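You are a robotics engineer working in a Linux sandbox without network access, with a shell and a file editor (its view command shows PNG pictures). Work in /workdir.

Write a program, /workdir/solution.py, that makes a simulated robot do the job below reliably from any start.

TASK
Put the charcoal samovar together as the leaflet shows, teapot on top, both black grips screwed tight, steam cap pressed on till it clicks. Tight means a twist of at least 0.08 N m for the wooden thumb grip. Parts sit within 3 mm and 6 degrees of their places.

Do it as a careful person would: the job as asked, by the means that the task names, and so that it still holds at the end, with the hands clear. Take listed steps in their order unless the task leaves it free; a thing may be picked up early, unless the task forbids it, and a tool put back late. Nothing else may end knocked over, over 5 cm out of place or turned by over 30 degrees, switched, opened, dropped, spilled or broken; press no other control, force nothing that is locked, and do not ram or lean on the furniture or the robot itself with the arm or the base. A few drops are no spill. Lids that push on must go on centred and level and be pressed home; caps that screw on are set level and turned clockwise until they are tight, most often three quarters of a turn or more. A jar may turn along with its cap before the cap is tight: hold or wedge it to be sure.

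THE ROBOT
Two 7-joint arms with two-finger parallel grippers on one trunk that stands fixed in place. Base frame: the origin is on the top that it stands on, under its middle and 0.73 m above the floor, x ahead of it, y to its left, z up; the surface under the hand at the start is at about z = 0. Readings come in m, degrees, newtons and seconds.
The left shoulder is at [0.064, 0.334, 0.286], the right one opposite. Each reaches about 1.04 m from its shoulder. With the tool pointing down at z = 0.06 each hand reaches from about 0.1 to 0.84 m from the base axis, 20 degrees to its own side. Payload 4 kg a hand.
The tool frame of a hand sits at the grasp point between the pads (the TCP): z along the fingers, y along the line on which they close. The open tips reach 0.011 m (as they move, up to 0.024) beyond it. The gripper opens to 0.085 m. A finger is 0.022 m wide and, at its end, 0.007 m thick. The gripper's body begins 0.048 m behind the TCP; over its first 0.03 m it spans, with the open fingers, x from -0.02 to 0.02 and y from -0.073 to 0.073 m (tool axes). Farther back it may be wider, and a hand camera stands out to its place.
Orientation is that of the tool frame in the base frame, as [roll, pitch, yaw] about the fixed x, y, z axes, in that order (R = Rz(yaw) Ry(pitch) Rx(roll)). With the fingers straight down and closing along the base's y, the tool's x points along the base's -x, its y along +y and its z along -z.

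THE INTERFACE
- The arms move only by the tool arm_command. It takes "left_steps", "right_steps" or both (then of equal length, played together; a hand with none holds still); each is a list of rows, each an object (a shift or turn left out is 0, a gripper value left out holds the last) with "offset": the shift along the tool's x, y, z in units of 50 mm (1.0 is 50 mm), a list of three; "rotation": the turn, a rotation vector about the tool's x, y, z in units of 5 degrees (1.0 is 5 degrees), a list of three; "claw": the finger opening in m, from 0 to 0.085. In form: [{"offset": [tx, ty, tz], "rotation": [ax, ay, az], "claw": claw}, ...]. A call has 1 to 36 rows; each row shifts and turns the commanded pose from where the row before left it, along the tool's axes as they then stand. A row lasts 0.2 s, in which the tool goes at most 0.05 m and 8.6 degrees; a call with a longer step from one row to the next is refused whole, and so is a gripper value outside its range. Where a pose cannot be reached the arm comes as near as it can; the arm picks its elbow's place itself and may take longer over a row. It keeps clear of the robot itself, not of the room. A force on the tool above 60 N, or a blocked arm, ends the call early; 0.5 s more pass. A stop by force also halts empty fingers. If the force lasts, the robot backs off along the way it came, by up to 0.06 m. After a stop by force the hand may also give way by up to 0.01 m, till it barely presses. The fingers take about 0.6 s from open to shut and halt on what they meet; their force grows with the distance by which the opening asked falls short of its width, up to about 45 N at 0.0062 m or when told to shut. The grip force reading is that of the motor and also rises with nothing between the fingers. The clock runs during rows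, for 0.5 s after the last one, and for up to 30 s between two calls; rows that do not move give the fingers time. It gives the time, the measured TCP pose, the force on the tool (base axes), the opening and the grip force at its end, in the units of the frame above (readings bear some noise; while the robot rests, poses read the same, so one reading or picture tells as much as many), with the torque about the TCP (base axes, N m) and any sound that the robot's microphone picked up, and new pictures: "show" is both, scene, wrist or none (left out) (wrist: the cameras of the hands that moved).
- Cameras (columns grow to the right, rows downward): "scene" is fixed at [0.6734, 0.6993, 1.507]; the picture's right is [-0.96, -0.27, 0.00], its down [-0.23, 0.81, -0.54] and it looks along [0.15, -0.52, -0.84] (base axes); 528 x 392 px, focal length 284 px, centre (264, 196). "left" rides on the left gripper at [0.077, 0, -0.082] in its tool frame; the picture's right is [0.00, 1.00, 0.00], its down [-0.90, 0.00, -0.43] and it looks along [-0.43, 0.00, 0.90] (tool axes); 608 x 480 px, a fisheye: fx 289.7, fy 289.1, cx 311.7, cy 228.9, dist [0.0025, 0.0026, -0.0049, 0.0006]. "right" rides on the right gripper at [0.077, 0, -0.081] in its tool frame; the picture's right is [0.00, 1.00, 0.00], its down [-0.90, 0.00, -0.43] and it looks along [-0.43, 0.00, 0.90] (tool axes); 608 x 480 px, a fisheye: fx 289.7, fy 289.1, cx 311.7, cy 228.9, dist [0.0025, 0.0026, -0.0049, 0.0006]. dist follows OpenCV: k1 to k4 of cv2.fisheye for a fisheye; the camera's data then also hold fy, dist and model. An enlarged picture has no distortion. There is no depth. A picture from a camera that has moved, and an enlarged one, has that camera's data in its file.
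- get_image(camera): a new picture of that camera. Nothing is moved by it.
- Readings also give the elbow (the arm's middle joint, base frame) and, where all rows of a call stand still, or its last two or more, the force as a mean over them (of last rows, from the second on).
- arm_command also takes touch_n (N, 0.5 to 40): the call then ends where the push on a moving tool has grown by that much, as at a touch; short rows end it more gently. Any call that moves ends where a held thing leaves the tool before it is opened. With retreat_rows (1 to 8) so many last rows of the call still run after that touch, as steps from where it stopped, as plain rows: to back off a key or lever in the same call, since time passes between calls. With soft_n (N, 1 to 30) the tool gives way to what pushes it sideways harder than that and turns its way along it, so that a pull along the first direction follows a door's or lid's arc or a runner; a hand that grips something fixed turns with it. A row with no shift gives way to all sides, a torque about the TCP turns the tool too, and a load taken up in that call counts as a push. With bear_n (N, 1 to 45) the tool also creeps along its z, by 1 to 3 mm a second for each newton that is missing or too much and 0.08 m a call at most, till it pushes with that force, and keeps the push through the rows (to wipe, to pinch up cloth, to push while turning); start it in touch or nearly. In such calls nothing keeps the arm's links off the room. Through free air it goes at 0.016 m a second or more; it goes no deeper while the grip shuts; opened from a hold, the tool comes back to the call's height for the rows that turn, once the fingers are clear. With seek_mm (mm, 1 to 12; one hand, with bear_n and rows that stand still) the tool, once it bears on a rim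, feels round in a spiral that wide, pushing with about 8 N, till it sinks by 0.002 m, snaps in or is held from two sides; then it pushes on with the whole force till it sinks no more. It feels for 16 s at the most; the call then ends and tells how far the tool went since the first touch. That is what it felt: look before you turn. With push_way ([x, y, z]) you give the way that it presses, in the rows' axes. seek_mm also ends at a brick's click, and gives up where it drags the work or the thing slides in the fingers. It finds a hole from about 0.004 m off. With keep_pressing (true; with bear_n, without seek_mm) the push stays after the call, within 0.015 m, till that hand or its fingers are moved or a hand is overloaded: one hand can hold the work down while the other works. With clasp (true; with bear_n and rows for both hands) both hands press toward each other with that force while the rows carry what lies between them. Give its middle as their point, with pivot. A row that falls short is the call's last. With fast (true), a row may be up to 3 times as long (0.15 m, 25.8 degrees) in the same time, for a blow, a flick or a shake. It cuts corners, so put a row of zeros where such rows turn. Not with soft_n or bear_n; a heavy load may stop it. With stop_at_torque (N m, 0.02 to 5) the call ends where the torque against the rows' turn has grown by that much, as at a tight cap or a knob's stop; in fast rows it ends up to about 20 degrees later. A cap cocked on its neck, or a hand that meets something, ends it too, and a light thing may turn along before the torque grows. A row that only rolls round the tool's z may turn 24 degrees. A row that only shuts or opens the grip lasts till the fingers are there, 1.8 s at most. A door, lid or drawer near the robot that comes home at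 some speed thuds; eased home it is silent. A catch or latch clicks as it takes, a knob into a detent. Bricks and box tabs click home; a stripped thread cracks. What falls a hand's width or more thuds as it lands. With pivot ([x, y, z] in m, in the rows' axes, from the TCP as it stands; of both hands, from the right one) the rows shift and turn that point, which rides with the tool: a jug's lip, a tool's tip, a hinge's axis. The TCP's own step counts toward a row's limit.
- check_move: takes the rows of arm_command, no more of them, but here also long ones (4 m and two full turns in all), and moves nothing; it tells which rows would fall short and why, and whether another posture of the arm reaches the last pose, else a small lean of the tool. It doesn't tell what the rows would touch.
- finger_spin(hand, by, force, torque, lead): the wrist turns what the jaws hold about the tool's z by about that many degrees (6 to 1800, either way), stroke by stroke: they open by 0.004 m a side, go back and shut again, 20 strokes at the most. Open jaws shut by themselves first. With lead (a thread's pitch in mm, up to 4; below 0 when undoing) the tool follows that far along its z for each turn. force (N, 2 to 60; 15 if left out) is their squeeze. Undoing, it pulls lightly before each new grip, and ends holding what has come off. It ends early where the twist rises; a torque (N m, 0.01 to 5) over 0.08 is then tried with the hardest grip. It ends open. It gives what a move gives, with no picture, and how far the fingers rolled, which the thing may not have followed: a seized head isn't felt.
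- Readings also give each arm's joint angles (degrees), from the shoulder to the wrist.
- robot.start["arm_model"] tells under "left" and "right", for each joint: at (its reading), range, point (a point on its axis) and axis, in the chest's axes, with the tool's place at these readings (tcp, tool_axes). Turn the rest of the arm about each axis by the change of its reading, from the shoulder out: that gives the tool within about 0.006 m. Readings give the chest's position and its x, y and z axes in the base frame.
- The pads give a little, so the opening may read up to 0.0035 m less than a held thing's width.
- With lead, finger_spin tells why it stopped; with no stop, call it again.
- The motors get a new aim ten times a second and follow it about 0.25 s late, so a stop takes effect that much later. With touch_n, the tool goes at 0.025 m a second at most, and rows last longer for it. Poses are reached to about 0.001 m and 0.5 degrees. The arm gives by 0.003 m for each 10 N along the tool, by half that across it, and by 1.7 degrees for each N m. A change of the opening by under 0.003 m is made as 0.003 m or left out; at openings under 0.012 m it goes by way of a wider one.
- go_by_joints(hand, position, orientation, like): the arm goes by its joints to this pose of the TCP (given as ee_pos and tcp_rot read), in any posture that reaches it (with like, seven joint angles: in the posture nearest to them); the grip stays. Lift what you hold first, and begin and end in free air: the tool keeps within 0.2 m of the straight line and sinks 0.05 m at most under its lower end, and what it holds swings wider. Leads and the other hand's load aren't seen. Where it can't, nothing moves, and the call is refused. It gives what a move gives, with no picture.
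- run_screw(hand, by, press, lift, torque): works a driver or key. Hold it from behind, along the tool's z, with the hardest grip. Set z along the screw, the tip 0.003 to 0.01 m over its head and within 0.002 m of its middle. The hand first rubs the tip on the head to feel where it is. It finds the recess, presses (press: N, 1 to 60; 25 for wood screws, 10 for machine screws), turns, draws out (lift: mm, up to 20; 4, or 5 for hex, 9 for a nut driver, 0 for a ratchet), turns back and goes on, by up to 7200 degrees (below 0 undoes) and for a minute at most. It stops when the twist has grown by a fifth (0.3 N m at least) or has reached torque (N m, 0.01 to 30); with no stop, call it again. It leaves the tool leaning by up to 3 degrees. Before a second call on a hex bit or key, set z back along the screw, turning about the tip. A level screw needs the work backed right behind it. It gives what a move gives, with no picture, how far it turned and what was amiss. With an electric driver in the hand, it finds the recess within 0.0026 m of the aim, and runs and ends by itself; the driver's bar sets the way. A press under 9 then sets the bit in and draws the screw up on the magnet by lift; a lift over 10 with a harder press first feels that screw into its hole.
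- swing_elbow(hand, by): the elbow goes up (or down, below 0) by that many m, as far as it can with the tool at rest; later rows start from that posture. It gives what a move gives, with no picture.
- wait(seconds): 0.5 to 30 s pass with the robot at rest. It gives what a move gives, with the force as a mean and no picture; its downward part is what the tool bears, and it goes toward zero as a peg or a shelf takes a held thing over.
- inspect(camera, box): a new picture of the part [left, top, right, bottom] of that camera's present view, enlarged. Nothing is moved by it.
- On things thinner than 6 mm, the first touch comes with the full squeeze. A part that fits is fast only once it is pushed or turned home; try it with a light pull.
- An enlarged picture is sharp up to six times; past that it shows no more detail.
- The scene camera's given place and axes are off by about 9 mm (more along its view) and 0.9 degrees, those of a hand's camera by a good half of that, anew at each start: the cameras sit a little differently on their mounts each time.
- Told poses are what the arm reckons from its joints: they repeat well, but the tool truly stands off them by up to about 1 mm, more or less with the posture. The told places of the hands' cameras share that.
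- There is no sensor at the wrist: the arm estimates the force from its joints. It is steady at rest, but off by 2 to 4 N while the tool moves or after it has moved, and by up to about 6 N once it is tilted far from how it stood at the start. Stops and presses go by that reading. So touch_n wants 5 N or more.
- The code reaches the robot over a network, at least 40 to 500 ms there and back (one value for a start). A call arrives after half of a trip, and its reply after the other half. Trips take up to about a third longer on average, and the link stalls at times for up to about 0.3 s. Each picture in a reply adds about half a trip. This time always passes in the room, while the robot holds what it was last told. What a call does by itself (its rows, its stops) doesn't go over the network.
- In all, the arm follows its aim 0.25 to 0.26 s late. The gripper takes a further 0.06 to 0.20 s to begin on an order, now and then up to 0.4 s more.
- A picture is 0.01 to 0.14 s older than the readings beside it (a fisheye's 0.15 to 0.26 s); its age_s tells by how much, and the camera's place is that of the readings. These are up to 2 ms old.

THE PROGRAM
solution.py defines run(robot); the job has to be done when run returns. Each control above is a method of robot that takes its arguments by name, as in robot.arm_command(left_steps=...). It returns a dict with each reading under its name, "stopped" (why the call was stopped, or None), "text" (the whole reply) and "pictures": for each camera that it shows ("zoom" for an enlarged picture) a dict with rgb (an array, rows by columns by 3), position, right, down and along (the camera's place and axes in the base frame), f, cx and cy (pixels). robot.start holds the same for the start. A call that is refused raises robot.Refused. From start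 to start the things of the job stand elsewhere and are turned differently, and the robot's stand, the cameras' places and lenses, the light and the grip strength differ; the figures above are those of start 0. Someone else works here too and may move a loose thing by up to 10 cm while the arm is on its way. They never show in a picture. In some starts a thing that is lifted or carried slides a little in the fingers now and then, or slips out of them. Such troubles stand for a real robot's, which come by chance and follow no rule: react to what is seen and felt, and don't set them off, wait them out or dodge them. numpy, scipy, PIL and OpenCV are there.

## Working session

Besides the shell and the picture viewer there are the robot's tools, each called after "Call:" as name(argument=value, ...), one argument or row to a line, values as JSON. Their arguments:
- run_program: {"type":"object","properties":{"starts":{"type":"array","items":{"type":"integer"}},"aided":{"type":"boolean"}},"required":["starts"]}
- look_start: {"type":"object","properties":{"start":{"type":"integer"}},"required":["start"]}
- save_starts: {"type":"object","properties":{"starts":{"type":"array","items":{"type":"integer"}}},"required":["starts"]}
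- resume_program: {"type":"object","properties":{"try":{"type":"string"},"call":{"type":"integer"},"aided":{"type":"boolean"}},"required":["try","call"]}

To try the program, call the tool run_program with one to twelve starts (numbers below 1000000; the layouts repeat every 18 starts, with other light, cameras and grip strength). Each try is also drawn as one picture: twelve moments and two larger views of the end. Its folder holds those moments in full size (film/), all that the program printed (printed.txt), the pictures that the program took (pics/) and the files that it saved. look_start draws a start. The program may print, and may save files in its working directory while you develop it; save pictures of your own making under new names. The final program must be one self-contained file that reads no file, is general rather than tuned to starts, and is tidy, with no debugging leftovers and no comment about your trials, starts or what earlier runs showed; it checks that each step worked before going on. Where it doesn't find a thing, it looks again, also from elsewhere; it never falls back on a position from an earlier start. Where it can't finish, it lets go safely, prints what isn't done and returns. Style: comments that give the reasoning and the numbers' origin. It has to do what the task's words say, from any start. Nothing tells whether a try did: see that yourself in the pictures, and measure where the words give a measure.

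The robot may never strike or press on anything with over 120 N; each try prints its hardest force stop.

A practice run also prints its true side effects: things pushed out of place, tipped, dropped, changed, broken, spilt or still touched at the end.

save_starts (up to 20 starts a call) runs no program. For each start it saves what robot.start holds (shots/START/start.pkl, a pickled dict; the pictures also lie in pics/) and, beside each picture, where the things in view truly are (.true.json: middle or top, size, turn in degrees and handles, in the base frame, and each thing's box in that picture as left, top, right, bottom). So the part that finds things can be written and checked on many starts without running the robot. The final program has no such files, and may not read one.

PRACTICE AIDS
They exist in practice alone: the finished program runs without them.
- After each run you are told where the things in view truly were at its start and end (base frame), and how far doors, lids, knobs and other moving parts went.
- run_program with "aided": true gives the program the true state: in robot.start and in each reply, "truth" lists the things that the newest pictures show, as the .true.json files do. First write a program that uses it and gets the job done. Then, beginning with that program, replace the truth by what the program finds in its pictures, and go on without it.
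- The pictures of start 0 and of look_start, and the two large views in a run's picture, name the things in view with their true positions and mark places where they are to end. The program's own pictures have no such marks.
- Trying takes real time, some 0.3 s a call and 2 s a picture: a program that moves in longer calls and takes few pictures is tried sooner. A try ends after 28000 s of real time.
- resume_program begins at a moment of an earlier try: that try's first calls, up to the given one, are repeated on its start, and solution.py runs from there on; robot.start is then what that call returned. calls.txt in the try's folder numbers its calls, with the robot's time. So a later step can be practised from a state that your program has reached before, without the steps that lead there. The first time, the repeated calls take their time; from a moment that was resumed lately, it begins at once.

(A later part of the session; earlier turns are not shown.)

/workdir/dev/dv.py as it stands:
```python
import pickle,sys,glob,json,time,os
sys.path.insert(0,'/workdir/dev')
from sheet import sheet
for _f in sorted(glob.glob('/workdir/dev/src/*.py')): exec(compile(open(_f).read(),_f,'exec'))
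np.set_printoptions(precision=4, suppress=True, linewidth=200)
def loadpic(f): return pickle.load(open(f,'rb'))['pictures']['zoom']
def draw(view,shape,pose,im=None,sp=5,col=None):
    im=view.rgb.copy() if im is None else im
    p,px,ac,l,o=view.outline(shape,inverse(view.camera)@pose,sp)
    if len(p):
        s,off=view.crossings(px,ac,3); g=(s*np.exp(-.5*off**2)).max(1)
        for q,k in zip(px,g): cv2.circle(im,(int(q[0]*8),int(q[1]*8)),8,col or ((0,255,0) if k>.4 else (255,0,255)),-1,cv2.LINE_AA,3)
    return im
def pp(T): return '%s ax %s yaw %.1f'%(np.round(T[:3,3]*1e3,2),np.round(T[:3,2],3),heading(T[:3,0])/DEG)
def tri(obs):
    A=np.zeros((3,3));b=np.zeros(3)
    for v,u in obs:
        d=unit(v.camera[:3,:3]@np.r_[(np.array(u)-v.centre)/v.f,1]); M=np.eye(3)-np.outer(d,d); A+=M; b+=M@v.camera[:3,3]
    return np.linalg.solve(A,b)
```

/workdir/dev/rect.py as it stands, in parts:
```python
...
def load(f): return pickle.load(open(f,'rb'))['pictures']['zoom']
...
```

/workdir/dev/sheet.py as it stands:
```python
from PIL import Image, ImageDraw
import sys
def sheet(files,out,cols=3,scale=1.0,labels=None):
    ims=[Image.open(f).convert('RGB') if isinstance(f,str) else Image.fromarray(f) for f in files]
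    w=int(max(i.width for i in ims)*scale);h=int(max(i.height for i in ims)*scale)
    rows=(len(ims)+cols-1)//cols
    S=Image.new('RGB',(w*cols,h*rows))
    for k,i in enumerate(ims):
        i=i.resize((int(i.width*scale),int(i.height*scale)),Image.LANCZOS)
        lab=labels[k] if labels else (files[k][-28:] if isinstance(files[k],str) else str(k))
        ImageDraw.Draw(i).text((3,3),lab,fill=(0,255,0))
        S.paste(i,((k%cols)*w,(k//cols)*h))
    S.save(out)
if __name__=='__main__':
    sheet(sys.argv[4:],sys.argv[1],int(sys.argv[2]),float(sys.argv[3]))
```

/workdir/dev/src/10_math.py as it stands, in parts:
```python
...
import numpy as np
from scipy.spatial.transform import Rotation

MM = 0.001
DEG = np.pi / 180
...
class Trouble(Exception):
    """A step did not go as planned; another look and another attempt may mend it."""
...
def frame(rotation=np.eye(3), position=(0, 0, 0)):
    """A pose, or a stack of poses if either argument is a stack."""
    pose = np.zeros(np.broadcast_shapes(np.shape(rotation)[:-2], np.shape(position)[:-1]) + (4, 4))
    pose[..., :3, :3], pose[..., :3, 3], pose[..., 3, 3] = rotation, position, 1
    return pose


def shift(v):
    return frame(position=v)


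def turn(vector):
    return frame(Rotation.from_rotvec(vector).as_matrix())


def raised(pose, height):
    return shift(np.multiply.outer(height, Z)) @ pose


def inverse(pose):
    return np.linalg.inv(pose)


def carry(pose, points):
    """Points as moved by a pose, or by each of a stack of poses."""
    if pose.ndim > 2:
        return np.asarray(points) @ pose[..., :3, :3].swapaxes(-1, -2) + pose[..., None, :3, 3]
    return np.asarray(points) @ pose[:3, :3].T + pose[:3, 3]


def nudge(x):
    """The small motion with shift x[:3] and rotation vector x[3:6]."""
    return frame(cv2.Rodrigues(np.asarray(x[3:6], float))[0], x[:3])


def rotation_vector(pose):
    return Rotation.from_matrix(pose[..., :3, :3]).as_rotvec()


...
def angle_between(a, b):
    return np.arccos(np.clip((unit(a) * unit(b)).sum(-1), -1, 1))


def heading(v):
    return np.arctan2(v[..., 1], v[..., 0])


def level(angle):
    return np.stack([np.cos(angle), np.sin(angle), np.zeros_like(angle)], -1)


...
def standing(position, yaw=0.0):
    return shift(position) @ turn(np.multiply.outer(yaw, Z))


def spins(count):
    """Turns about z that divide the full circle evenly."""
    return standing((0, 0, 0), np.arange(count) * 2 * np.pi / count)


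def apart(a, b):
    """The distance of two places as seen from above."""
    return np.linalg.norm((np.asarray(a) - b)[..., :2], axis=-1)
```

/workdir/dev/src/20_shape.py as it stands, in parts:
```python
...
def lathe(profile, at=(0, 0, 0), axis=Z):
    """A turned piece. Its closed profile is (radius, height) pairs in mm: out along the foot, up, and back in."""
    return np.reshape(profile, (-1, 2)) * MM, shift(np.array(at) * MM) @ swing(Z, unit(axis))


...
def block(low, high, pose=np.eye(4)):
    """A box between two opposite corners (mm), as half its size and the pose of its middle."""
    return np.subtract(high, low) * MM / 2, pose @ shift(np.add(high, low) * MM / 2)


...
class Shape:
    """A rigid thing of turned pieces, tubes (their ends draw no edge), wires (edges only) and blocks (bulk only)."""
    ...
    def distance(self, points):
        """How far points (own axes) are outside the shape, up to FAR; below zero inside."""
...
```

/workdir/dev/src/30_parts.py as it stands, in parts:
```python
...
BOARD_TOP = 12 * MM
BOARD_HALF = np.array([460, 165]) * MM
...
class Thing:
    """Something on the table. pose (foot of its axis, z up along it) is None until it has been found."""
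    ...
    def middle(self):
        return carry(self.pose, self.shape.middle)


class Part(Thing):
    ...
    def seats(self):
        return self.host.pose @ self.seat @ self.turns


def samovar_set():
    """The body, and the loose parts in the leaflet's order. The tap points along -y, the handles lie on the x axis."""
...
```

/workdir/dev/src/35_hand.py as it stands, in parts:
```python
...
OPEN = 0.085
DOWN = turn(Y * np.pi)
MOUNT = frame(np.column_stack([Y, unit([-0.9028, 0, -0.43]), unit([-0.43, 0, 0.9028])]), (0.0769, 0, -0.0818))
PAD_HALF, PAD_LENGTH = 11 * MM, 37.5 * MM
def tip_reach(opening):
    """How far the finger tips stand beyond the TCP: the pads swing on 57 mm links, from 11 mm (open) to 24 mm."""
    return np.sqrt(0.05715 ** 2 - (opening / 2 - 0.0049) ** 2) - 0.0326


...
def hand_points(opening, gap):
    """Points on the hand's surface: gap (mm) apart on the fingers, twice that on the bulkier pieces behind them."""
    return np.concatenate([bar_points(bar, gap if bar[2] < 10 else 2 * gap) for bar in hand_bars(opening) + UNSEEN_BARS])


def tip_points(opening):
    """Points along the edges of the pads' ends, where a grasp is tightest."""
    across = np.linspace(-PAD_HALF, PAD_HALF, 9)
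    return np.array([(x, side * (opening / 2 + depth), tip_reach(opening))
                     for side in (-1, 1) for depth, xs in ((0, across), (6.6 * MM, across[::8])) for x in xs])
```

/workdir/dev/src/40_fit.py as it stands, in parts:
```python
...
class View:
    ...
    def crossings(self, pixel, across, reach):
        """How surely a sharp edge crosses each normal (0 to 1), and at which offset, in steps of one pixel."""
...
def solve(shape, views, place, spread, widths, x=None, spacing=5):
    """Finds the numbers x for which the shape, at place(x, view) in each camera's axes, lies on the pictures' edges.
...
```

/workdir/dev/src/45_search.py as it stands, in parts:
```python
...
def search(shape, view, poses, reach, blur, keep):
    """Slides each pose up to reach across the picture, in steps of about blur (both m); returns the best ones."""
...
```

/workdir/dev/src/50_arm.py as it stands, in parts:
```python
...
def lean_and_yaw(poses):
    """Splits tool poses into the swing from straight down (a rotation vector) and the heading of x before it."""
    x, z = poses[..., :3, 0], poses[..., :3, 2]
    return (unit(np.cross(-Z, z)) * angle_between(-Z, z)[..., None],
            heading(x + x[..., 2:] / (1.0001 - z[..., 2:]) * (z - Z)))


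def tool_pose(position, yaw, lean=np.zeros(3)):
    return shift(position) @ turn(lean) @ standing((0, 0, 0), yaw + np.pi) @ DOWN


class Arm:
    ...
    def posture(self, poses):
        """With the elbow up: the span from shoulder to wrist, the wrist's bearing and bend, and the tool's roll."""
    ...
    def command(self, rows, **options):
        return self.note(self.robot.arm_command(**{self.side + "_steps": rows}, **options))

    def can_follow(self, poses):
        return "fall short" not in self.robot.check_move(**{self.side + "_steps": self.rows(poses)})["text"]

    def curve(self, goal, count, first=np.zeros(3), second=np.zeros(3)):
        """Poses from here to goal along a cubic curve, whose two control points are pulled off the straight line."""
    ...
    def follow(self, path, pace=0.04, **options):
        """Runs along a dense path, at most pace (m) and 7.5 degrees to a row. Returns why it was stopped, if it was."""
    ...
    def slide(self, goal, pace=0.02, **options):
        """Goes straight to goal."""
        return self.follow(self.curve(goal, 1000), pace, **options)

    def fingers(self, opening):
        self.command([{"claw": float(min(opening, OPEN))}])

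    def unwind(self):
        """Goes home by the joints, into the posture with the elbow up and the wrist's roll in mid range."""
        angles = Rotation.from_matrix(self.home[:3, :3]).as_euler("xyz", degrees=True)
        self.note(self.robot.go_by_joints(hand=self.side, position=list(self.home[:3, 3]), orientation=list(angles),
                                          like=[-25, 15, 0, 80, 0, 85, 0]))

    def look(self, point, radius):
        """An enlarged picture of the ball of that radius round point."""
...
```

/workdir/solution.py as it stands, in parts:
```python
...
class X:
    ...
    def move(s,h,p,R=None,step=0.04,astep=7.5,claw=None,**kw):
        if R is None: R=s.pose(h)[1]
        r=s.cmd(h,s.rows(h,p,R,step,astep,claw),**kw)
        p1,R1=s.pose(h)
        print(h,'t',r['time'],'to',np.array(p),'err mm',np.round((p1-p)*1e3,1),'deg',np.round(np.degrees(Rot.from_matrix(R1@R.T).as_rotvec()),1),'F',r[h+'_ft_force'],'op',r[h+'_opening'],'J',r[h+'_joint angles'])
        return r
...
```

```bash
cd /workdir && export OMP_NUM_THREADS=1 && python - <<'EOF'
exec(open('dev/dv.py').read())
for h in ('left','right'):
    L=[]
    for n in range(18):
        if n==14: continue
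        s=pickle.load(open('shots/%d/start.pkl'%n,'rb')); p=s['pictures'][h]
        T=frame(Rotation.from_euler('xyz',s[h+'_tcp_rot'],degrees=True).as_matrix(),s[h+'_ee_pos'])
        C=frame(np.column_stack([p['right'],p['down'],p['along']]),p['position'])
        E=inverse(T)@C@inverse(MOUNT); L.append(np.r_[E[:3,3]*1e3,rotation_vector(E)/DEG])
    print(h,np.mean(L,0),np.std(L,0))
    m=s['arm_model'][h]; P=np.array(m['point']); print(np.linalg.norm(P[3]-P[1]),np.linalg.norm(P[5]-P[3]),np.linalg.norm(m['tcp']-P[5]))
EOF
cat > dev/src/60_scene.py <<'EOF'


# ---------------------------------------------------------------- the table, and ways across it

class Scene:
    """What is known to stand where, and how an arm gets about among it."""

    def __init__(self, robot):
        self.robot = robot
        self.arms = [Arm(robot, "left"), Arm(robot, "right")]
        self.body, self.parts = samovar_set()
        self.board, self.peg, self.leaflet = furnishings()
        self.posts = [Thing("arm's foot", Shape([rod((0, 0, 0), (0, 0, 340), 50)]), shift(arm.shoulder * (1, 1, 0)))
                      for arm in self.arms]

    def things(self, *but):
        """All that stands somewhere known, apart from the board."""
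        loads = [arm.load for arm in self.arms]
        return [thing for thing in (self.body, *self.parts, self.peg, self.leaflet, *self.posts)
                if thing.pose is not None and thing not in (*but, *loads)]

    def gap(self, points, things):
        """The least distance of each group of points (last two axes) from the things, up to FAR."""
        flat = points.reshape(-1, 3)
        gap, low, high = np.full(len(flat), FAR), flat.min(0), flat.max(0)
        for thing in things:
            if np.linalg.norm(thing.middle - np.clip(thing.middle, low, high)) < thing.shape.radius + FAR:
                gap = np.minimum(gap, thing.shape.distance(carry(inverse(thing.pose), flat)))
        return gap.reshape(points.shape[:-1]).min(-1)

    def ground(self, points, margin=2 * MM):
        """The height of the table or the board under points; the board counts as margin wider."""
        if self.board.pose is None:
            return np.full(points.shape[:-1], BOARD_TOP)
        return BOARD_TOP * (np.abs(carry(inverse(self.board.pose), points)[..., :2]) < BOARD_HALF + margin).all(-1)

    def height(self, points):
        """The least height of each group of points over the ground."""
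        return (points[..., 2] - self.ground(points)).min(-1)

    def route(self, arm, goal):
        """Clear curves to goal, as the pulls on their control points, the shortest first."""
        outline = hand_points(arm.opening, 14)
        if arm.load:
            outline = np.concatenate([outline, carry(arm.held, arm.load.shape.cloud)])
        random = np.random.default_rng(0)
        across = (goal[:3, 3] - arm.pose[:3, 3]) * (1, 1, 0) / 3
        choices = []
        for size in np.linspace(0, 1, 160):
            # Most curves rise first and come down last; some also bow sideways, round what is too tall to cross.
            bow = size * random.normal(0, 0.14, 3) * (1, 1, 0)
            pulls = [bow + size * (random.normal(0, 0.04, 3) + random.uniform(0, 0.45) * Z)
                     + random.uniform(0, min(1, 4 * size)) * sign * across for sign in (-1, 1)]
            path = arm.curve(goal, 40, *pulls)
            run = np.cumsum([0, *np.linalg.norm(np.diff(path[:, :3, 3], axis=0), axis=1)])
            strain = arm.strain(path[2:])
            if np.isfinite(strain).all():
                choices.append((run[-1] + 0.05 * strain.mean(), pulls, path, run))
        for _, pulls, path, run in sorted(choices, key=lambda choice: choice[0]):
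            points = carry(path, outline)
            gap = np.minimum(self.gap(points, self.things()), self.height(points))
            # A way keeps 25 mm off everything, except where its ends are nearer than that.
            needed = np.minimum(np.minimum(gap[0] + 0.25 * run, gap[-1] + 0.25 * (run[-1] - run)) - 2 * MM, 25 * MM)
            if (gap >= needed).all():
                yield pulls

    def travel(self, arm, goal, onward=()):
        """Takes the hand to goal by a clear way, if it can go on from there through the poses onward."""
        for other in self.arms:
            if other is not arm and np.linalg.norm(other.pose[:3, 3] - other.home[:3, 3]) > 0.03:
                self.go_home(other)
        for pulls in itertools.islice(self.route(arm, goal), 4):
            if arm.can_follow(np.array([*arm.curve(goal, 21, *pulls)[1:], *onward])):
                if arm.follow(arm.curve(goal, 1500, *pulls)):
                    raise Trouble(f"the {arm.side} arm was stopped: {arm.reply['stopped']}")
                return True
        return False

    def go_home(self, arm):
        if not self.travel(arm, arm.home):
            raise Trouble(f"the {arm.side} arm finds no way home")

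    def reach(self, arm, goal, onward=()):
        """Like travel, but where no way leads there from here, it tries again from home with the joints unwound."""
        if self.travel(arm, goal, onward):
            return True
        self.go_home(arm)
        if not arm.load:
            arm.unwind()
        return self.travel(arm, goal, onward)
EOF
cat >> dev/src/30_parts.py <<'EOF'


def furnishings():
    """The board, the wooden peg that stands on it, and the leaflet; origins lie on the table, x along the long side."""
    x, y = BOARD_HALF / MM
    corners = [(-x, -y, 12), (x, -y, 12), (x, y, 12), (-x, y, 12)]
    board = Shape(wires=list(zip(corners, corners[1:] + corners[:1])), blocks=[block((-x, -y, 0), (x, y, 12))])
    peg = Shape([lathe([0, 0, 10, 0, 10, 24, 6, 24, 6, 4, 0, 4])])
    card = turn(-X * 30 * DEG)
    leaflet = Shape(blocks=[block((-210, 0, 0), (210, 40, 305), card)])
    return Thing("board", board), Thing("peg", peg), Thing("leaflet", leaflet)
EOF
python - <<'EOF'
p='/workdir/dev/src/35_hand.py'
s=open(p).read()
s=s.replace('''def tip_points(opening):
    """Points along the edges of the pads' ends, where a grasp is tightest."""
    across = np.linspace(-PAD_HALF, PAD_HALF, 9)
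    return np.array([(x, side * (opening / 2 + depth), tip_reach(opening))
                     for side in (-1, 1) for depth, xs in ((0, across), (6.6 * MM, across[::8])) for x in xs])''','''def tip_points(opening):
    """Points on the pads' ends, where a grasp is tightest; the inner ones keep 1.5 mm off what is pinched."""
    across = np.linspace(-PAD_HALF, PAD_HALF, 9)
    return np.array([(x, side * (opening / 2 + depth * MM), tip_reach(opening))
                     for side in (-1, 1) for depth, xs in ((1.5, across), (6.6, across[::8])) for x in xs])''')
open(p,'w').write(s)
EOF
cat > dev/src/70_plan.py <<'EOF'


# ---------------------------------------------------------------- choosing a grasp

HOVER = 60 * MM  # the hand looks from this far over its grasp: the tips then clear the tallest part by 40 mm
TAKE_SPARE, LEAVE_SPARE = 14 * MM, 8 * MM  # how much wider than the part the fingers come and go
MOST_LEAN = 63 * DEG  # beyond this the wrist would touch the table

Target = namedtuple("Target", "poses any_spin entry drop lean is_seat")
Plan = namedtuple("Plan", "cost arm grasp width target")


def grasp_table(part):
    """Ways to pinch a part: tool poses in its axes, widths, costs, and families that differ only on the pad."""
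    lean, across, deep = (v.ravel() for v in np.meshgrid(np.arange(-170, 181, 10), np.arange(-9, 10, 3) * MM,
                                                         np.arange(-4, 14) * MM))
    table = []
    for number, hold in enumerate(part.holds):
        width = hold.width * MM
        tip = tip_reach(width)
        line = np.outer(np.arange(hold.low + 0.25, hold.high, 0.5), Z * MM)
        tools = (shift(line.mean(0)) @ turn(np.outer(lean * DEG, Y)) @ DOWN
                 @ shift(np.column_stack([across, 0 * deep, deep - tip])))
        x, _, z = np.moveaxis(carry(inverse(tools), line), -1, 0)
        # bite is the length (mm) of the held stretch that lies on the pad; near the pad's edge it counts less.
        bite = 0.5 * np.clip(np.minimum(PAD_HALF - np.abs(x), tip - z) / (2.5 * MM), 0, 1).sum(1)
        room = [part.shape.distance(carry(hold.turns[0] @ tools, tip_points(width) + ahead * Z).reshape(-1, 3))
                .reshape(len(tools), -1).min(1) for ahead in (0, 1 * MM)]
        good = (bite >= min(2.5, 0.9 * (hold.high - hold.low))) & (room[0] > 1 * MM)
        cost = (5 / np.clip(bite, 1, 10) + 0.15 * (room[1] < 1 * MM) + 12 * np.abs(across) + 8 * np.abs(deep)
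                + 1.5 * number)
        for k, spin in enumerate(hold.turns):
            table.append((spin @ tools[good], np.full(good.sum(), width), cost[good],
                          (number * 100 + k) * 1000 + lean[good]))
    return [np.concatenate(column) for column in zip(*table)]


def lean_of(tools):
    return angle_between(tools[..., :3, 2], -Z)


def tools_at(target, grasps):
    """The tool's pose for each grasp (rows) as it lets go at each of the target's poses (columns)."""
    if target.any_spin:
        grasps = standing((0, 0, 0), np.pi / 2 - heading(grasps[:, :3, 1])) @ grasps
    return raised(target.poses, target.drop)[None] @ grasps[:, None]


class Planner(Scene):
    def __init__(self, robot):
        super().__init__(robot)
        self.grasps = {part: grasp_table(part) for part in self.parts}
        self.refused = []  # (arm, pose) that the arm turned out not to reach

    def awkwardness(self, arm, tools, lift):
        """The cost of tool poses that the hand has to come down to from lift above."""
        cost = (arm.strain(tools) + arm.strain(raised(tools, lift))) / 2 + (lean_of(tools) / (35 * DEG)) ** 2
        for other, pose in self.refused:
            if other is arm:
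                alike = np.abs((tools - pose) * (1, 1, 1, 8)).max((-1, -2)) < 0.35
                cost = np.where(alike, np.inf, cost)
        return cost

    def tightness(self, tool, width, spare, lift, part):
        """The cost of how near the hand comes to other things on its way down to tool; infinite if it touches."""
        wide = min(width + spare, OPEN)
        points = np.concatenate([carry(tool, hand_points(width, 6)),
                                 *carry(raised(tool, np.linspace(0, lift, 4)), hand_points(wide, 6))])
        gap = self.gap(points, self.things(part))
        return np.inf if min(gap, self.height(points)) < 0.8 * MM else 4 * MM / (gap + 1 * MM)

    def placing(self, arm, part, grasp, width, target, tries=12):
        """The best of the target's poses for this grasp, as its cost and the tool's pose."""
        tools = tools_at(target, grasp[None])[0]
        costs = self.awkwardness(arm, tools, target.entry + 15 * MM) + np.where(lean_of(tools) > target.lean, np.inf, 0)
        if arm.load:
            costs += 0.15 * np.linalg.norm(rotation_vector(inverse(arm.pose) @ tools), axis=1)
        best = np.inf, None
        for k in np.argsort(costs)[:tries]:
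            if costs[k] + 0.13 < best[0]:
                cost = costs[k] + self.tightness(tools[k], width, LEAVE_SPARE, target.entry + 15 * MM, part)
                best = min(best, (cost, tools[k]), key=lambda choice: choice[0])
        return best

    def plan_for(self, part, target):
        """The best arm and grasp to take the part from where it is to the target, or None."""
        grasps, widths, costs, families = self.grasps[part]
        keep = np.flatnonzero(lean_of(part.pose @ grasps) < MOST_LEAN)
        at_goal = tools_at(target._replace(poses=target.poses[:1]), grasps[keep])[:, 0]
        fine = lean_of(at_goal) <= target.lean
        keep, at_goal = keep[fine], at_goal[fine]
        for width in np.unique(widths[keep]):
            these = widths[keep] == width
            lowest = np.minimum(*(self.height(carry(tools, tip_points(width)))
                                  for tools in (part.pose @ grasps[keep[these]], at_goal[these])))
            costs = costs.copy()
            costs[keep[these]] += np.where(lowest < 1.3 * MM, np.inf, 0.6 * MM / np.maximum(lowest, 1 * MM))
        keep = keep[np.argsort(costs[keep])]
        keep = keep[np.unique(families[keep], return_index=True)[1]]
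        choices = []
        for arm in self.arms if len(keep) else ():
            taking = costs[keep] + self.awkwardness(arm, part.pose @ grasps[keep], HOVER)
            taking += 0.3 * np.linalg.norm(arm.pose[:3, 3] - part.pose[:3, 3])
            leaving = self.awkwardness(arm, tools_at(target, grasps[keep]), target.entry + 15 * MM).min(1)
            choices += [(a + b, a, arm, g) for a, b, g in zip(taking, leaving, keep) if np.isfinite(a + b)]
        best = None
        # The costly check of the whole hand goes to the likeliest choices only, until none of the rest could win.
        for least, taking, arm, g in sorted(choices, key=lambda choice: choice[0])[:200]:
            if best and least + 0.3 > best.cost:
                break
            hand = carry(grasps[g], hand_points(widths[g] + 3 * MM, 6))
            cost = taking + self.tightness(part.pose @ grasps[g], widths[g], TAKE_SPARE, HOVER, part)
            if np.isfinite(cost) and part.shape.distance(hand).min() > 0.3 * MM:
                cost += self.placing(arm, part, grasps[g], widths[g], target)[0]
                if cost < (best.cost if best else np.inf):
                    best = Plan(cost, arm, grasps[g], widths[g], target)
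        return best

    def seat_target(self, part):
        return Target(part.seats(), part.round, part.entry, part.drop, part.lean + 4 * DEG, True)

    def rest_target(self, part, lying=False):
        """Free places on the board from which an arm can take the part to its seat with the tool upright."""
        grid = np.stack(np.meshgrid(np.arange(-0.4, 0.41, 0.02), np.arange(-0.11, 0.12, 0.02), [BOARD_TOP]), -1)
        spots = carry(self.board.pose, grid.reshape(-1, 3))
        ring = level(np.arange(12) * 30 * DEG)
        room = self.gap(spots[:, None] + np.concatenate([r * ring + h * Z for h in (0.015, 0.08, 0.13)
                                                         for r in (0.01, part.shape.radius + 0.02)]), self.things(part))
        seat = part.seats()[0, :3, 3] + (part.entry + 0.05) * Z
        ease = [sum(arm.strain(tool_pose(p, heading(p - arm.shoulder))) for p in (spots + 0.03 * Z, seat))
                for arm in self.arms]
        cost = np.minimum(np.min(ease, 0), 9) + 30 * MM / np.maximum(room, 0.1 * MM) + 2 * apart(spots, part.middle)
        chosen = []
        while len(chosen) < 5:
            chosen.append(spots[cost.argmin()])
            cost[apart(spots, chosen[-1]) < 0.07] += 9
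        ways = turn(np.outer([1, -1], Y * 90 * DEG)) if lying else np.eye(4)[None]
        ways = ways @ shift(-part.shape.middle[2] * Z)
        ways = raised(ways, -carry(ways, part.shape.cloud)[..., 2].min(1))
        poses = shift(np.array(chosen))[:, None, None] @ spins(12)[:, None] @ ways
        return Target(poses.reshape(-1, 4, 4), True, 30 * MM, 0, MOST_LEAN, False)

    def plan(self, part):
        """Straight to its seat if one grasp suits both ends; else stood on the board, or first laid on its side."""
        plan = self.plan_for(part, self.seat_target(part)) or self.plan_for(part, self.rest_target(part))
        if not plan and part.round and part.pose[2, 2] < -0.3:
            plan = self.plan_for(part, self.rest_target(part, lying=True))
        if not plan:
            raise Trouble("no grasp is within reach")
        return plan
EOF
cat > dev/truthscene.py <<'EOF'
NAMES={'tap key':'tap key','ring cover':'ring cover','steam cap':'steam cap','chimney damper':'chimney damper','teapot crown':'teapot crown','brewing teapot':'brewing teapot','leaf infuser':'leaf infuser','teapot cover':'teapot cover'}
def truth_pose(t,thing):
    yaw=t['yaw']*DEG; c=np.array(t['centre'])
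    if t['name']=='charcoal samovar': return standing(c*[1,1,0]-0.03*level(yaw-np.pi/2)+[0,0,.012],yaw)
    if t['name']=='samovar board': return standing(c*[1,1,0],yaw)
    if t['name']=='samovar leaflet': return standing(c*[1,1,0]+0.0965*level(yaw-np.pi/2),yaw)
    T=standing(c,yaw)@turn(X*t['tilt']*DEG)@shift(-thing.shape.middle)
    if t['tilt']==0: T[2,3]=round(T[2,3]/.012)*.012
    return T
def seed(scene,truth):
    grips=[p for p in scene.parts if 'grip' in p.name]
    for t in truth:
        n=t['name']
        if n=='wooden thumb grip': th=grips.pop(0)
        else: th={'charcoal samovar':scene.body,'samovar board':scene.board,'samovar leaflet':scene.leaflet,**{p.name:p for p in scene.parts}}.get(n)
        if th: th.pose=truth_pose(t,th)
EOF
cat > dev/t4.py <<'EOF'
exec(open('dev/dv.py').read()); exec(open('dev/truthscene.py').read())
class R: pass
for n in map(int,sys.argv[1:]):
    r=R(); r.start=pickle.load(open('shots/%d/start.pkl'%n,'rb')); t0=time.time()
    S=Planner(r); seed(S,json.load(open(glob.glob('shots/%d/pics/*scene.true.json'%n)[0]))['things'])
    for a in S.arms: a.pose=a.home
    print('start',n,'%.1f'%(time.time()-t0))
    for p in S.parts:
        for k in range(4):
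            t0=time.time()
            try: pl=S.plan(p)
            except Trouble as e: print('  ',p.name,e); break
            a=pl.arm; T=p.pose@pl.grasp; tip=carry(pl.grasp,[0,0,tip_reach(pl.width)])*1e3
            a.pose=a.home; a.opening=OPEN; r1=next(S.route(a,raised(T,HOVER)),None)
            a.pose=raised(T,HOVER); a.load=p; a.held=inverse(pl.grasp); a.opening=pl.width
            c,G=S.placing(a,p,pl.grasp,pl.width,pl.target)
            r2=next(S.route(a,raised(G,pl.target.entry+.015)),None)
            print('   %-18s %-5s cost %.2f w %.0f lean %3.0f->%3.0f tip %s roll %4.0f->%4.0f %s routes %d%d %.1fs'%(p.name,a.side,pl.cost,pl.width*1e3,lean_of(T)/DEG,lean_of(G)/DEG,np.round(tip,0),a.posture(T)[3]/DEG,a.posture(G)[3]/DEG,'seat' if pl.target.is_seat else 'REST %s'%np.round(G[:2,3],2),r1 is not None,r2 is not None,time.time()-t0))
            p.pose=raised(G@a.held,-pl.target.drop); a.load=None; a.pose=a.home
            if pl.target.is_seat: break
        p.pose=p.seats()[0]
EOF
python dev/t4.py 0 7 2 17
```

```text
left [-0.011  -0.0575  0.1306  0.0175 -0.0196  0.0002] [0.3786 0.3293 0.1411 0.0435 0.0512 0.0682]
0.4207566279929527 0.31441839958882817 0.30950016155084636
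right [ 0.07   -0.063  -0.1688  0.0294 -0.0153  0.0122] [0.4432 0.3747 0.163  0.0411 0.0464 0.0785]
0.42084888024087697 0.31441971948336833 0.30950156703965165
start 0 2.3
   tap key            right cost 2.75 w 4 lean   0->  0 tip [-0.  0. 47.] roll  -70-> -77 seat routes 11 1.0s
   ring cover         right cost 1.42 w 50 lean   0->  0 tip [-0.  0. 14.] roll  -75->  76 seat routes 11 1.9s
   left thumb grip    right cost 1.33 w 22 lean   0->  0 tip [-0. -0. 10.] roll  -20-> -37 seat routes 11 3.0s
   right thumb grip   right cost 1.35 w 22 lean   0->  0 tip [-0. -0. 10.] roll   24-> -51 seat routes 11 3.3s
   steam cap          right cost 2.12 w 16 lean   0->  0 tip [0. 0. 3.] roll   -9->  -1 seat routes 11 13.2s
   chimney damper     right cost 1.59 w 14 lean   0->  0 tip [-0. -0. 14.] roll  -67-> -89 seat routes 11 5.5s
   teapot crown       right cost 1.06 w 58 lean   0->  0 tip [-0. -0. 34.] roll  -47-> -44 seat routes 11 5.1s
   brewing teapot     right cost 2.06 w 51 lean   0->  0 tip [ 0.  0. 61.] roll  -72->  16 seat routes 11 2.1s
   leaf infuser       right cost 4.28 w 51 lean   0->  0 tip [-0. -0. 32.] roll  -82-> -29 seat routes 11 8.0s
   teapot cover       right cost 1.50 w 14 lean   0->  0 tip [-0. -0. 18.] roll  -37->   1 seat routes 11 6.6s
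start 7 2.1
   tap key            right cost 2.82 w 4 lean   0->  0 tip [ 0.  0. 47.] roll   33->   8 seat routes 11 1.5s
   ring cover         right cost 1.42 w 50 lean   0->  0 tip [ 0.  0. 14.] roll  -50->  20 seat routes 11 2.6s
   left thumb grip    right cost 1.58 w 22 lean  10-> 10 tip [-0. -1. 11.] roll    7->  23 REST [ 0.73 -0.23] routes 11 0.4s
   left thumb grip    right cost 1.36 w 22 lean   0->  0 tip [ 0.  0. 10.] roll  -39-> -12 seat routes 11 2.7s
   right thumb grip   right cost 2.02 w 22 lean  20-> 20 tip [-2. -1. 11.] roll    6->  -4 REST [ 0.74 -0.3 ] routes 11 0.4s
   right thumb grip   right cost 1.38 w 22 lean   0->  0 tip [ 0.  0. 10.] roll  -18->  -8 seat routes 11 3.1s
   steam cap          right cost 2.14 w 16 lean  10-> 10 tip [0. 0. 5.] roll  -58-> -69 seat routes 11 8.8s
   chimney damper     right cost 1.54 w 14 lean   0->  0 tip [-0.  0. 14.] roll   18-> -10 seat routes 11 6.1s
   teapot crown       right cost 1.10 w 58 lean   0->  0 tip [-0.  0. 34.] roll   65->  95 seat routes 11 2.8s
   brewing teapot     right cost 2.05 w 51 lean   0->  0 tip [ 0.  0. 61.] roll  -75->  20 seat routes 11 2.1s
   leaf infuser       right cost 4.26 w 51 lean   0->  0 tip [ 0.  0. 32.] roll  -10->  20 seat routes 11 9.5s
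   teapot cover       right cost 1.46 w 14 lean   0->  0 tip [-0.  0. 18.] roll  -22-> -10 seat routes 11 5.5s
start 2 1.9
   tap key            right cost 2.81 w 4 lean   0->  0 tip [ 0.  0. 47.] roll  -89->   1 seat routes 11 2.9s
   ring cover         right cost 1.42 w 50 lean   0->  0 tip [ 0.  0. 14.] roll   12->  12 seat routes 11 2.1s
   left thumb grip    right cost 1.52 w 22 lean   0->  0 tip [-0.  0. 10.] roll  -21-> -19 seat routes 11 2.4sTraceback (most recent call last):
  File "/workdir/dev/t4.py", line 11, in <module>
    try: pl=S.plan(p)
            ~~~~~~^^^
  File "/workdir/dev/src/70_plan.py", line 145, in plan
    plan = self.plan_for(part, self.seat_target(part)) or self.plan_for(part, self.rest_target(part))
           ~~~~~~~~~~~~~^^^^^^^^^^^^^^^^^^^^^^^^^^^^^^
  File "/workdir/dev/src/70_plan.py", line 88, in plan_for
    keep = np.flatnonzero(lean_of(part.pose @ grasps) < MOST_LEAN)
                                  ~~~~~~~~~~^~~~~~~~
ValueError: matmul: Input operand 0 does not have enough dimensions (has 0, gufunc core with signature (n?,k),(k,m?)->(n?,m?) requires 1)
```

```bash
cd /workdir && export OMP_NUM_THREADS=1 && python - <<'EOF'
p='/workdir/dev/src/70_plan.py'
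s=open(p).read()
s=s.replace('''        best = None
        # The costly check of the whole hand goes to the likeliest choices only, until none of the rest could win.
        for least, taking, arm, g in sorted(choices, key=lambda choice: choice[0])[:200]:
            if best and least + 0.3 > best.cost:
                break
''','''        plans = []
        # The costly check of the whole hand goes to the likeliest choices only, until eight have passed it.
        for least, taking, arm, g in sorted(choices, key=lambda choice: choice[0])[:200]:
            if len(plans) == 8 or any(least + 0.3 > plan.cost for plan in plans):
                break
''')
s=s.replace('''                if cost < (best.cost if best else np.inf):
                    best = Plan(cost, arm, grasps[g], widths[g], target)
        return best
''','''                if np.isfinite(cost):
                    plans.append(Plan(cost, arm, grasps[g], widths[g], target))
        return min(plans, key=lambda plan: plan.cost, default=None)
''')
s=s.replace('''    def placing(self, arm, part, grasp, width, target, tries=12):''','''    def placing(self, arm, part, grasp, width, target):''')
s=s.replace('''        for k in np.argsort(costs)[:tries]:
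            if costs[k] + 0.13 < best[0]:
''','''        for tried, k in enumerate(np.argsort(costs)[:24]):
            if costs[k] + 0.13 < best[0] and (arm.load or tried < 2 or best[1] is None):
''')
s=s.replace("class Planner(Scene):","class Planner(Eyes):")
open(p,'w').write(s)
EOF
cat > dev/src/65_eyes.py <<'EOF'


# ---------------------------------------------------------------- keeping track of things by sight

def spread(across, up, tilt, spin):
    """How far a thing may be off: in mm across and along its axis, in degrees of tilt and about its axis."""
    return np.array([across * MM, across * MM, up * MM, tilt * DEG, tilt * DEG, spin * DEG])


class Eyes(Scene):
    def aim(self, views, thing, pose):
        """Tells the views which things stand in the way of one that is looked for at pose."""
        middle = carry(pose, thing.shape.middle)
        placed = [(other, other.pose) for other in self.things(thing)]
        placed += [(arm.load, arm.pose @ arm.held) for arm in self.arms if arm.load not in (None, thing)]
        for view in views:
            eye, view.blockers = view.camera[:3, 3], []
            for other, at in placed:
                centre = carry(at, other.shape.middle)
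                nearest = eye + np.clip((centre - eye) @ (middle - eye) / np.sum((middle - eye) ** 2), 0, 1) * (middle - eye)
                if len(other.shape.bands) and np.linalg.norm(centre - nearest) < other.shape.radius + thing.shape.radius:
                    view.blockers.append((other.shape, inverse(view.camera) @ at))

    def refit(self, thing, views, pose, allowed, reach=0.0, pivot=None):
        """Fits a thing near pose. With reach, its place in the last view is first searched for that far around."""
        self.aim(views, thing, pose)
        pivot = pose @ shift(thing.shape.middle[2] * Z) if pivot is None else pivot
        x = np.zeros(6)
        for guess in search(thing.shape, views[-1], [pose], reach, 0.6 * MM, 1) if reach else ():
            x[:3] = (carry(guess, thing.shape.middle) - carry(pose, thing.shape.middle)) @ pivot[:3, :3]
        return fit(thing.shape, views, pose, allowed, COARSE + FINE, pivot, x)

    def calibrate(self, arm):
        """Measures how the arm's camera sits on its mount, from four views of the open body."""
        body, views, seen = self.body, [], []
        top = carry(body.pose, 0.18 * Z)
        outward = heading(top - arm.shoulder)
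        # Rolling the hand shows the mount's sideways error and tilt; shifting it shows the error in its roll.
        for roll, beside in ((-100, 0.04), (-10, -0.05), (10, 0.05), (100, -0.04)):
            yaw = outward + roll * DEG
            position = top + 0.12 * Z + beside * level(yaw + np.pi / 2)
            position -= max(0, apart(position, arm.shoulder) - 0.6) * level(outward)
            if self.reach(arm, tool_pose(position, yaw)):
                view = arm.look(top - 0.02 * Z, 0.125)
                match = self.refit(body, [view], body.pose, spread(15, 15, 1.5, 3), 30 * MM)
                if match.share > 0.5:
                    views.append(view)
                    seen.append(inverse(view.camera) @ match.pose)
        if len(views) < 3:
            raise Trouble(f"the {arm.side} camera does not make out the body")

        def place(x, view):
            return inverse(view.told @ nudge(x[6:])) @ body.pose @ nudge(x[:6])

        marks = np.array([(0, 0, 200), (0, 70, 165), (70, -40, 165), (-70, -40, 165)]) * MM
        allowed = np.r_[spread(20, 0, 0, 5), spread(8, 12, 1, 1)]
        x = allowed * least_squares(lambda u: np.r_[u, np.ravel([
            carry(place(allowed * u, view), marks) - carry(pose, marks) for view, pose in zip(views, seen)]) / (0.3 * MM)],
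            np.zeros(12)).x
        x = solve(body.shape, views, place, allowed, FINE, x)[0]
        arm.fix, body.pose = nudge(x[6:]), body.pose @ nudge(x[:6])

    def check(self, arm, thing, allowed, reach=6 * MM):
        """Looks at a thing from where the hand is. If it is still there, its pose is brought up to date."""
        view = arm.look(thing.middle, thing.shape.radius + 12 * MM)
        match = self.refit(thing, [view], thing.pose, allowed, reach)
        if match.share > 0.45:
            thing.pose = match.pose
        return match.share > 0.45

    def check_load(self, arm):
        """Measures how the part lies in the fingers: the pads fix it along y, but it may slide and tip between them."""
        part = arm.load
        pose = arm.pose @ arm.held
        view = arm.look(carry(pose, part.shape.middle), part.shape.radius + 8 * MM)
        pivot = arm.pose @ shift((tip_reach(arm.opening) - 5 * MM) * Z)
        allowed = np.r_[np.array([2, 0.5, 1]) * MM, np.array([0.5, 3, 2]) * DEG]
        match = self.refit(part, [view], arm.pose @ arm.held, allowed, 5 * MM, pivot)
        if match.share < 0.35:
            raise Trouble("it is not seen in the fingers")
        arm.held = inverse(arm.pose) @ match.pose
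EOF
sed -i 's/^from scipy.spatial.transform import Rotation/from scipy.optimize import least_squares\nfrom scipy.spatial.transform import Rotation/' dev/src/10_math.py
cat > dev/src/80_task.py <<'EOF'


# ---------------------------------------------------------------- the job

TOUCH = 7  # N: the force reading is off by up to 4 N while the tool moves


class Job(Planner):
    def take(self, part):
        """Picks the part up, and returns the plan that the grasp was chosen for."""
        plan = self.plan(part)
        arm = plan.arm
        tool = part.pose @ plan.grasp
        if arm.opening < OPEN - 2 * MM:
            arm.fingers(OPEN)
        if not self.reach(arm, raised(tool, HOVER), [tool]):
            self.refused.append((arm, tool))
            raise Trouble("the arm does not get there")
        upright = part.pose[2, 2] > np.cos(3 * DEG)
        if not self.check(arm, part, spread(3, 0.3, 0.3, 0 if part.round else 3) if upright else spread(3, 3, 3, 3)):
            raise Trouble("it is no longer where it was")
        tool = part.pose @ plan.grasp
        arm.fingers(plan.width + TAKE_SPARE)
        arm.slide(raised(tool, 18 * MM))
        if arm.slide(tool, 4 * MM, touch_n=10):
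            arm.slide(raised(arm.pose, HOVER))
            raise Trouble("the fingers met something on the way down")
        arm.fingers(0)
        if not -4 * MM < arm.opening - plan.width < 2 * MM:
            self.let_go(arm, plan.width, HOVER)
            raise Trouble("the fingers did not close on it")
        arm.load, arm.held = part, inverse(arm.pose) @ part.pose
        arm.slide(raised(arm.pose, HOVER), 15 * MM)
        return plan

    def let_go(self, arm, width, lift):
        if arm.load:
            arm.load.pose = arm.pose @ arm.held
        arm.load = None
        arm.fingers(width + LEAVE_SPARE)
        arm.slide(raised(arm.pose, lift))
        arm.fingers(OPEN)

    def bring(self, arm, width, target):
        """Carries the load to just over the target; returns the tool's pose for letting go there."""
        part, lift = arm.load, target.entry + 15 * MM
        tool = self.placing(arm, part, inverse(arm.held), width, target)[1]
        if tool is None or not self.reach(arm, raised(tool, lift), [tool]):
            raise Trouble("no way leads to its place")
        self.check_load(arm)
        if target.is_seat:
            if not self.check(arm, part.host, spread(1.5, 0.5, 0.3, 1)):
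                raise Trouble(f"the {part.host.name} is no longer where it was")
            target = self.seat_target(part)
        tools = tools_at(target, inverse(arm.held)[None])[0]
        return tools[np.abs(tools - tool).sum((1, 2)).argmin()]

    def lower(self, arm, tool, entry, beyond):
        """Lowers the load until it touches, at most beyond the tool pose; returns how far above that it stopped."""
        arm.slide(raised(tool, entry + 3 * MM))
        arm.slide(raised(tool, -beyond), 1.5 * MM, touch_n=TOUCH)
        return arm.pose[2, 3] - tool[2, 3]
EOF
cat > dev/hooks.py <<'EOF'


# ======== development hooks
import pickle, time, traceback
np.set_printoptions(precision=2, suppress=True, linewidth=200)
_N=[0]; _T0=time.process_time()
def draw(view,shape,pose,im=None,sp=6):
    im=view.rgb.copy() if im is None else im
    p,px,ac,l,o=view.outline(shape,inverse(view.camera)@pose,sp)
    if len(p):
        s,off=view.crossings(px,ac,3); g=(s*np.exp(-.5*off**2)).max(1)
        for q,k in zip(px,g): cv2.circle(im,(int(q[0]*8),int(q[1]*8)),8,(0,255,0) if k>.4 else (255,0,255),-1,cv2.LINE_AA,3)
    return im
def keep(name,view,shape=None,pose=None,**extra):
    _N[0]+=1; n='%03d_%s'%(_N[0],name.replace(' ','_'))
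    im=view.rgb if shape is None else draw(view,shape,pose)
    cv2.imwrite(n+'.jpg',im[...,::-1],[cv2.IMWRITE_JPEG_QUALITY,88])
    pickle.dump(dict(png=cv2.imencode('.png',view.rgb)[1],free=cv2.imencode('.png',view.free)[1],told=view.told,camera=view.camera,f=view.f,centre=view.centre,pose=pose,**extra),open(n+'.pkl','wb'))
    return n
def delta(a,b,shape=None):
    d=inverse(a)@b
    if shape is not None: m=shift(shape.middle[2]*Z); d=inverse(m)@d@m
    return '%s %s'%(np.round(d[:3,3]*1e3,1),np.round(rotation_vector(d)/DEG,1))
_refit=Eyes.refit
def refit(self,thing,views,pose,allowed,reach=0.0,pivot=None):
    m=_refit(self,thing,views,pose,allowed,reach,pivot)
    held=[(a.load.name,a.pose@a.held) for a in self.arms if a.load]
    n=keep(('held_' if pivot is not None else '')+thing.name,views[-1],thing.shape,m.pose,prior=pose,pivot=pivot,allowed=allowed,share=m.share,things=[(t.name,t.pose) for t in self.things()],held=held)
    d=delta(pose,m.pose,thing.shape) if pivot is None else delta(pivot,m.pose@inverse(pose)@pivot)
    print('  %s share %.2f len %.0f d %s'%(n,m.share,m.length,d))
    return m
Eyes.refit=refit
_note=Arm.note
def note(self,reply):
    r=_note(self,reply)
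    extra=[k+': '+str(v) for k,v in reply.items() if not k.startswith(('left_','right_','chest','left joints','right joints')) and k not in('time','text','stopped','pictures','truth','arm_model')]
    if r or extra: print('    t',reply['time'],self.side,'STOP',r,extra,'F',reply[self.side+'_ft_force'],'op',self.opening)
    return r
Arm.note=note
_plan=Planner.plan
def plan(self,part):
    p=_plan(self,part); T=part.pose@p.grasp
    print('t %.0f cpu %.0f PLAN %s %s cost %.2f w %.0f lean %.0f tip %s %s'%(max(a.reply['time'] for a in self.arms),time.process_time()-_T0,part.name,p.arm.side,p.cost,p.width*1e3,lean_of(T)/DEG,np.round(carry(p.grasp,[0,0,tip_reach(p.width)])*1e3),'seat' if p.target.is_seat else 'rest'))
    return p
Planner.plan=plan
EOF
cat > dev/e4.py <<'EOF'
def side_shot(J,arm,name,P,rad):
    keep(name,arm.look(P,rad))
def run(robot):
    J=Job(robot); seed(J,robot.start['truth'])
    for arm in J.arms:
        arm.follow(arm.curve(shift(arm.home[:3,3]*(1,.8,1))@frame(arm.pose[:3,:3]),500)); arm.unwind()
    for arm in J.arms:
        J.calibrate(arm); print(arm.side,'fix',delta(np.eye(4),arm.fix),'body',J.body.pose[:3,3]*1e3)
    for part in J.parts:
        try:
            while True:
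                plan=J.take(part); arm=plan.arm; tg=plan.target
                print('  opening %.1f'%(arm.opening*1e3))
                tool=J.bring(arm,plan.width,tg)
                h=J.lower(arm,tool,tg.entry,0 if tg.drop else 6*MM)
                print('  lowered: height %.1f'%(h*1e3),'lateral',(arm.pose[:2,3]-tool[:2,3])*1e3)
                if tg.is_seat and 'grip' in part.name:
                    for k in range(2):
                        z=arm.pose[2,3]
                        r=robot.finger_spin(hand=arm.side,by=1080,force=20,torque=0.12,lead=0.8); arm.note(r)
                        print('  spin dz %.1f'%((arm.pose[2,3]-z)*1e3),r['time'])
                        if 'twist' in r['text']: break
                J.let_go(arm,plan.width,HOVER)
                if tg.is_seat and part.name=='steam cap':
                    arm.fingers(0); top=carry(part.pose,17.5*MM*Z)
                    T=tool_pose(top+(tip_reach(0)+3*MM)*Z,lean_and_yaw(arm.pose)[1]); arm.slide(T)
                    arm.slide(raised(T,-15*MM),1*MM,touch_n=7); print('  touch cap top at',(arm.pose[2,3]-T[2,3])*1e3+3)
                    for f in (15,25,35,45):
                        arm.command([{}]*8,bear_n=f); print('  bear',f,(arm.pose[2,3]-T[2,3])*1e3+3,arm.reply[arm.side+'_ft_force'])
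                        if 'click' in arm.reply['text']: break
                    arm.slide(raised(T,45*MM)); arm.fingers(OPEN)
                if tg.is_seat:
                    part.pose=raised(part.pose,-tg.drop)
                    J.check(arm,part,spread(2,3,2,0 if part.round else 3))
                    print('  SEATED',delta(part.seats()[np.abs(part.seats()-part.pose).sum((1,2)).argmin()],part.pose))
                    break
                J.check(arm,part,spread(2,.3,.3,0))
        except Trouble as e:
            print('TROUBLE',part.name,e)
            for a in J.arms:
                if a.load: return
    for a in J.arms: J.go_home(a)
EOF
cat > dev/build.sh <<'EOF'
#!/bin/sh
# usage: dev/build.sh [extra files appended]
cd /workdir && cat dev/src/*.py "$@" > solution.py && python -c "import ast;ast.parse(open('solution.py').read())" && wc -l solution.py
EOF
chmod +x dev/build.sh; dev/build.sh dev/truthscene.py dev/hooks.py dev/e4.py; python dev/t4.py 6 11
```

```text
1164 solution.py
start 6 2.2
   tap key            right cost 2.74 w 4 lean   0->  0 tip [ 0.  0. 47.] roll  -75->  20 seat routes 11 0.8s
   ring cover         right cost 1.42 w 50 lean   0->  0 tip [-0.  0. 14.] roll  -42->   9 seat routes 11 1.6s
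   left thumb grip    right cost 1.99 w 22 lean   0->  0 tip [ 0.  0. 10.] roll   71->  26 seat routes 11 0.8s
   right thumb grip   right cost 1.24 w 22 lean  10-> 10 tip [-1. -0. 11.] roll  -38-> -34 REST [ 0.74 -0.31] routes 11 0.3s
   right thumb grip   right cost 2.01 w 22 lean   0->  0 tip [ 0.  0. 10.] roll  -32-> -21 seat routes 11 0.8s
   steam cap          right cost 3.20 w 16 lean  20-> 20 tip [ 5. -5.  6.] roll   -6-> -71 seat routes 11 1.0s
   chimney damper     right cost 1.55 w 14 lean   0->  0 tip [ 0.  0. 14.] roll    1-> -21 seat routes 11 1.5s
   teapot crown       right cost 1.13 w 58 lean   0->  0 tip [ 0.  0. 34.] roll   30->  39 seat routes 11 2.2s
   brewing teapot     left  cost 2.05 w 51 lean   0->  0 tip [ 0.  0. 61.] roll  -20-> -80 seat routes 11 1.6s
   leaf infuser       left  cost 4.80 w 51 lean  10-> 10 tip [ 1.  0. 32.] roll   14->  79 seat routes 11 1.5s
   teapot cover       left  cost 1.43 w 14 lean   0->  0 tip [ 0.  0. 18.] roll    3->  10 seat routes 11 2.1s
start 11 2.2
   tap key            right cost 2.74 w 4 lean   0->  0 tip [-0.  0. 47.] roll   60->  96 seat routes 11 0.8s
   ring cover         right cost 1.42 w 50 lean   0->  0 tip [ 0.  0. 14.] roll  -55-> -83 seat routes 11 2.0s
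   left thumb grip    right cost 1.31 w 22 lean  10-> 10 tip [ 0. -1. 11.] roll    6->  22 REST [ 0.73 -0.21] routes 11 0.3s
   left thumb grip    right cost 1.36 w 22 lean   0->  0 tip [-0.  0. 10.] roll   35->  74 seat routes 11 0.8s
   right thumb grip   right cost 1.33 w 22 lean   0->  0 tip [ 0.  0. 10.] roll  -31-> -60 seat routes 11 1.6s
   steam cap          right cost 2.14 w 16 lean   0->  0 tip [0. 0. 3.] roll   -2-> -54 seat routes 11 1.5s
   chimney damper     right cost 1.85 w 14 lean  10-> 10 tip [ 5. -5. 15.] roll  -46-> -89 seat routes 11 1.0s
   teapot crown       right cost 1.12 w 58 lean   0->  0 tip [-0.  0. 34.] roll   -3->  37 seat routes 11 1.7s
   brewing teapot     right cost 2.10 w 51 lean   0->  0 tip [ 0.  0. 61.] roll  -77-> -38 seat routes 11 1.6s
   leaf infuser       right cost 4.21 w 51 lean   0->  0 tip [ 0. -0. 32.] roll   14->  37 seat routes 11 2.3s
   teapot cover       right cost 1.61 w 14 lean   0->  0 tip [-0. -0. 18.] roll   36->  82 seat routes 11 1.8s
```

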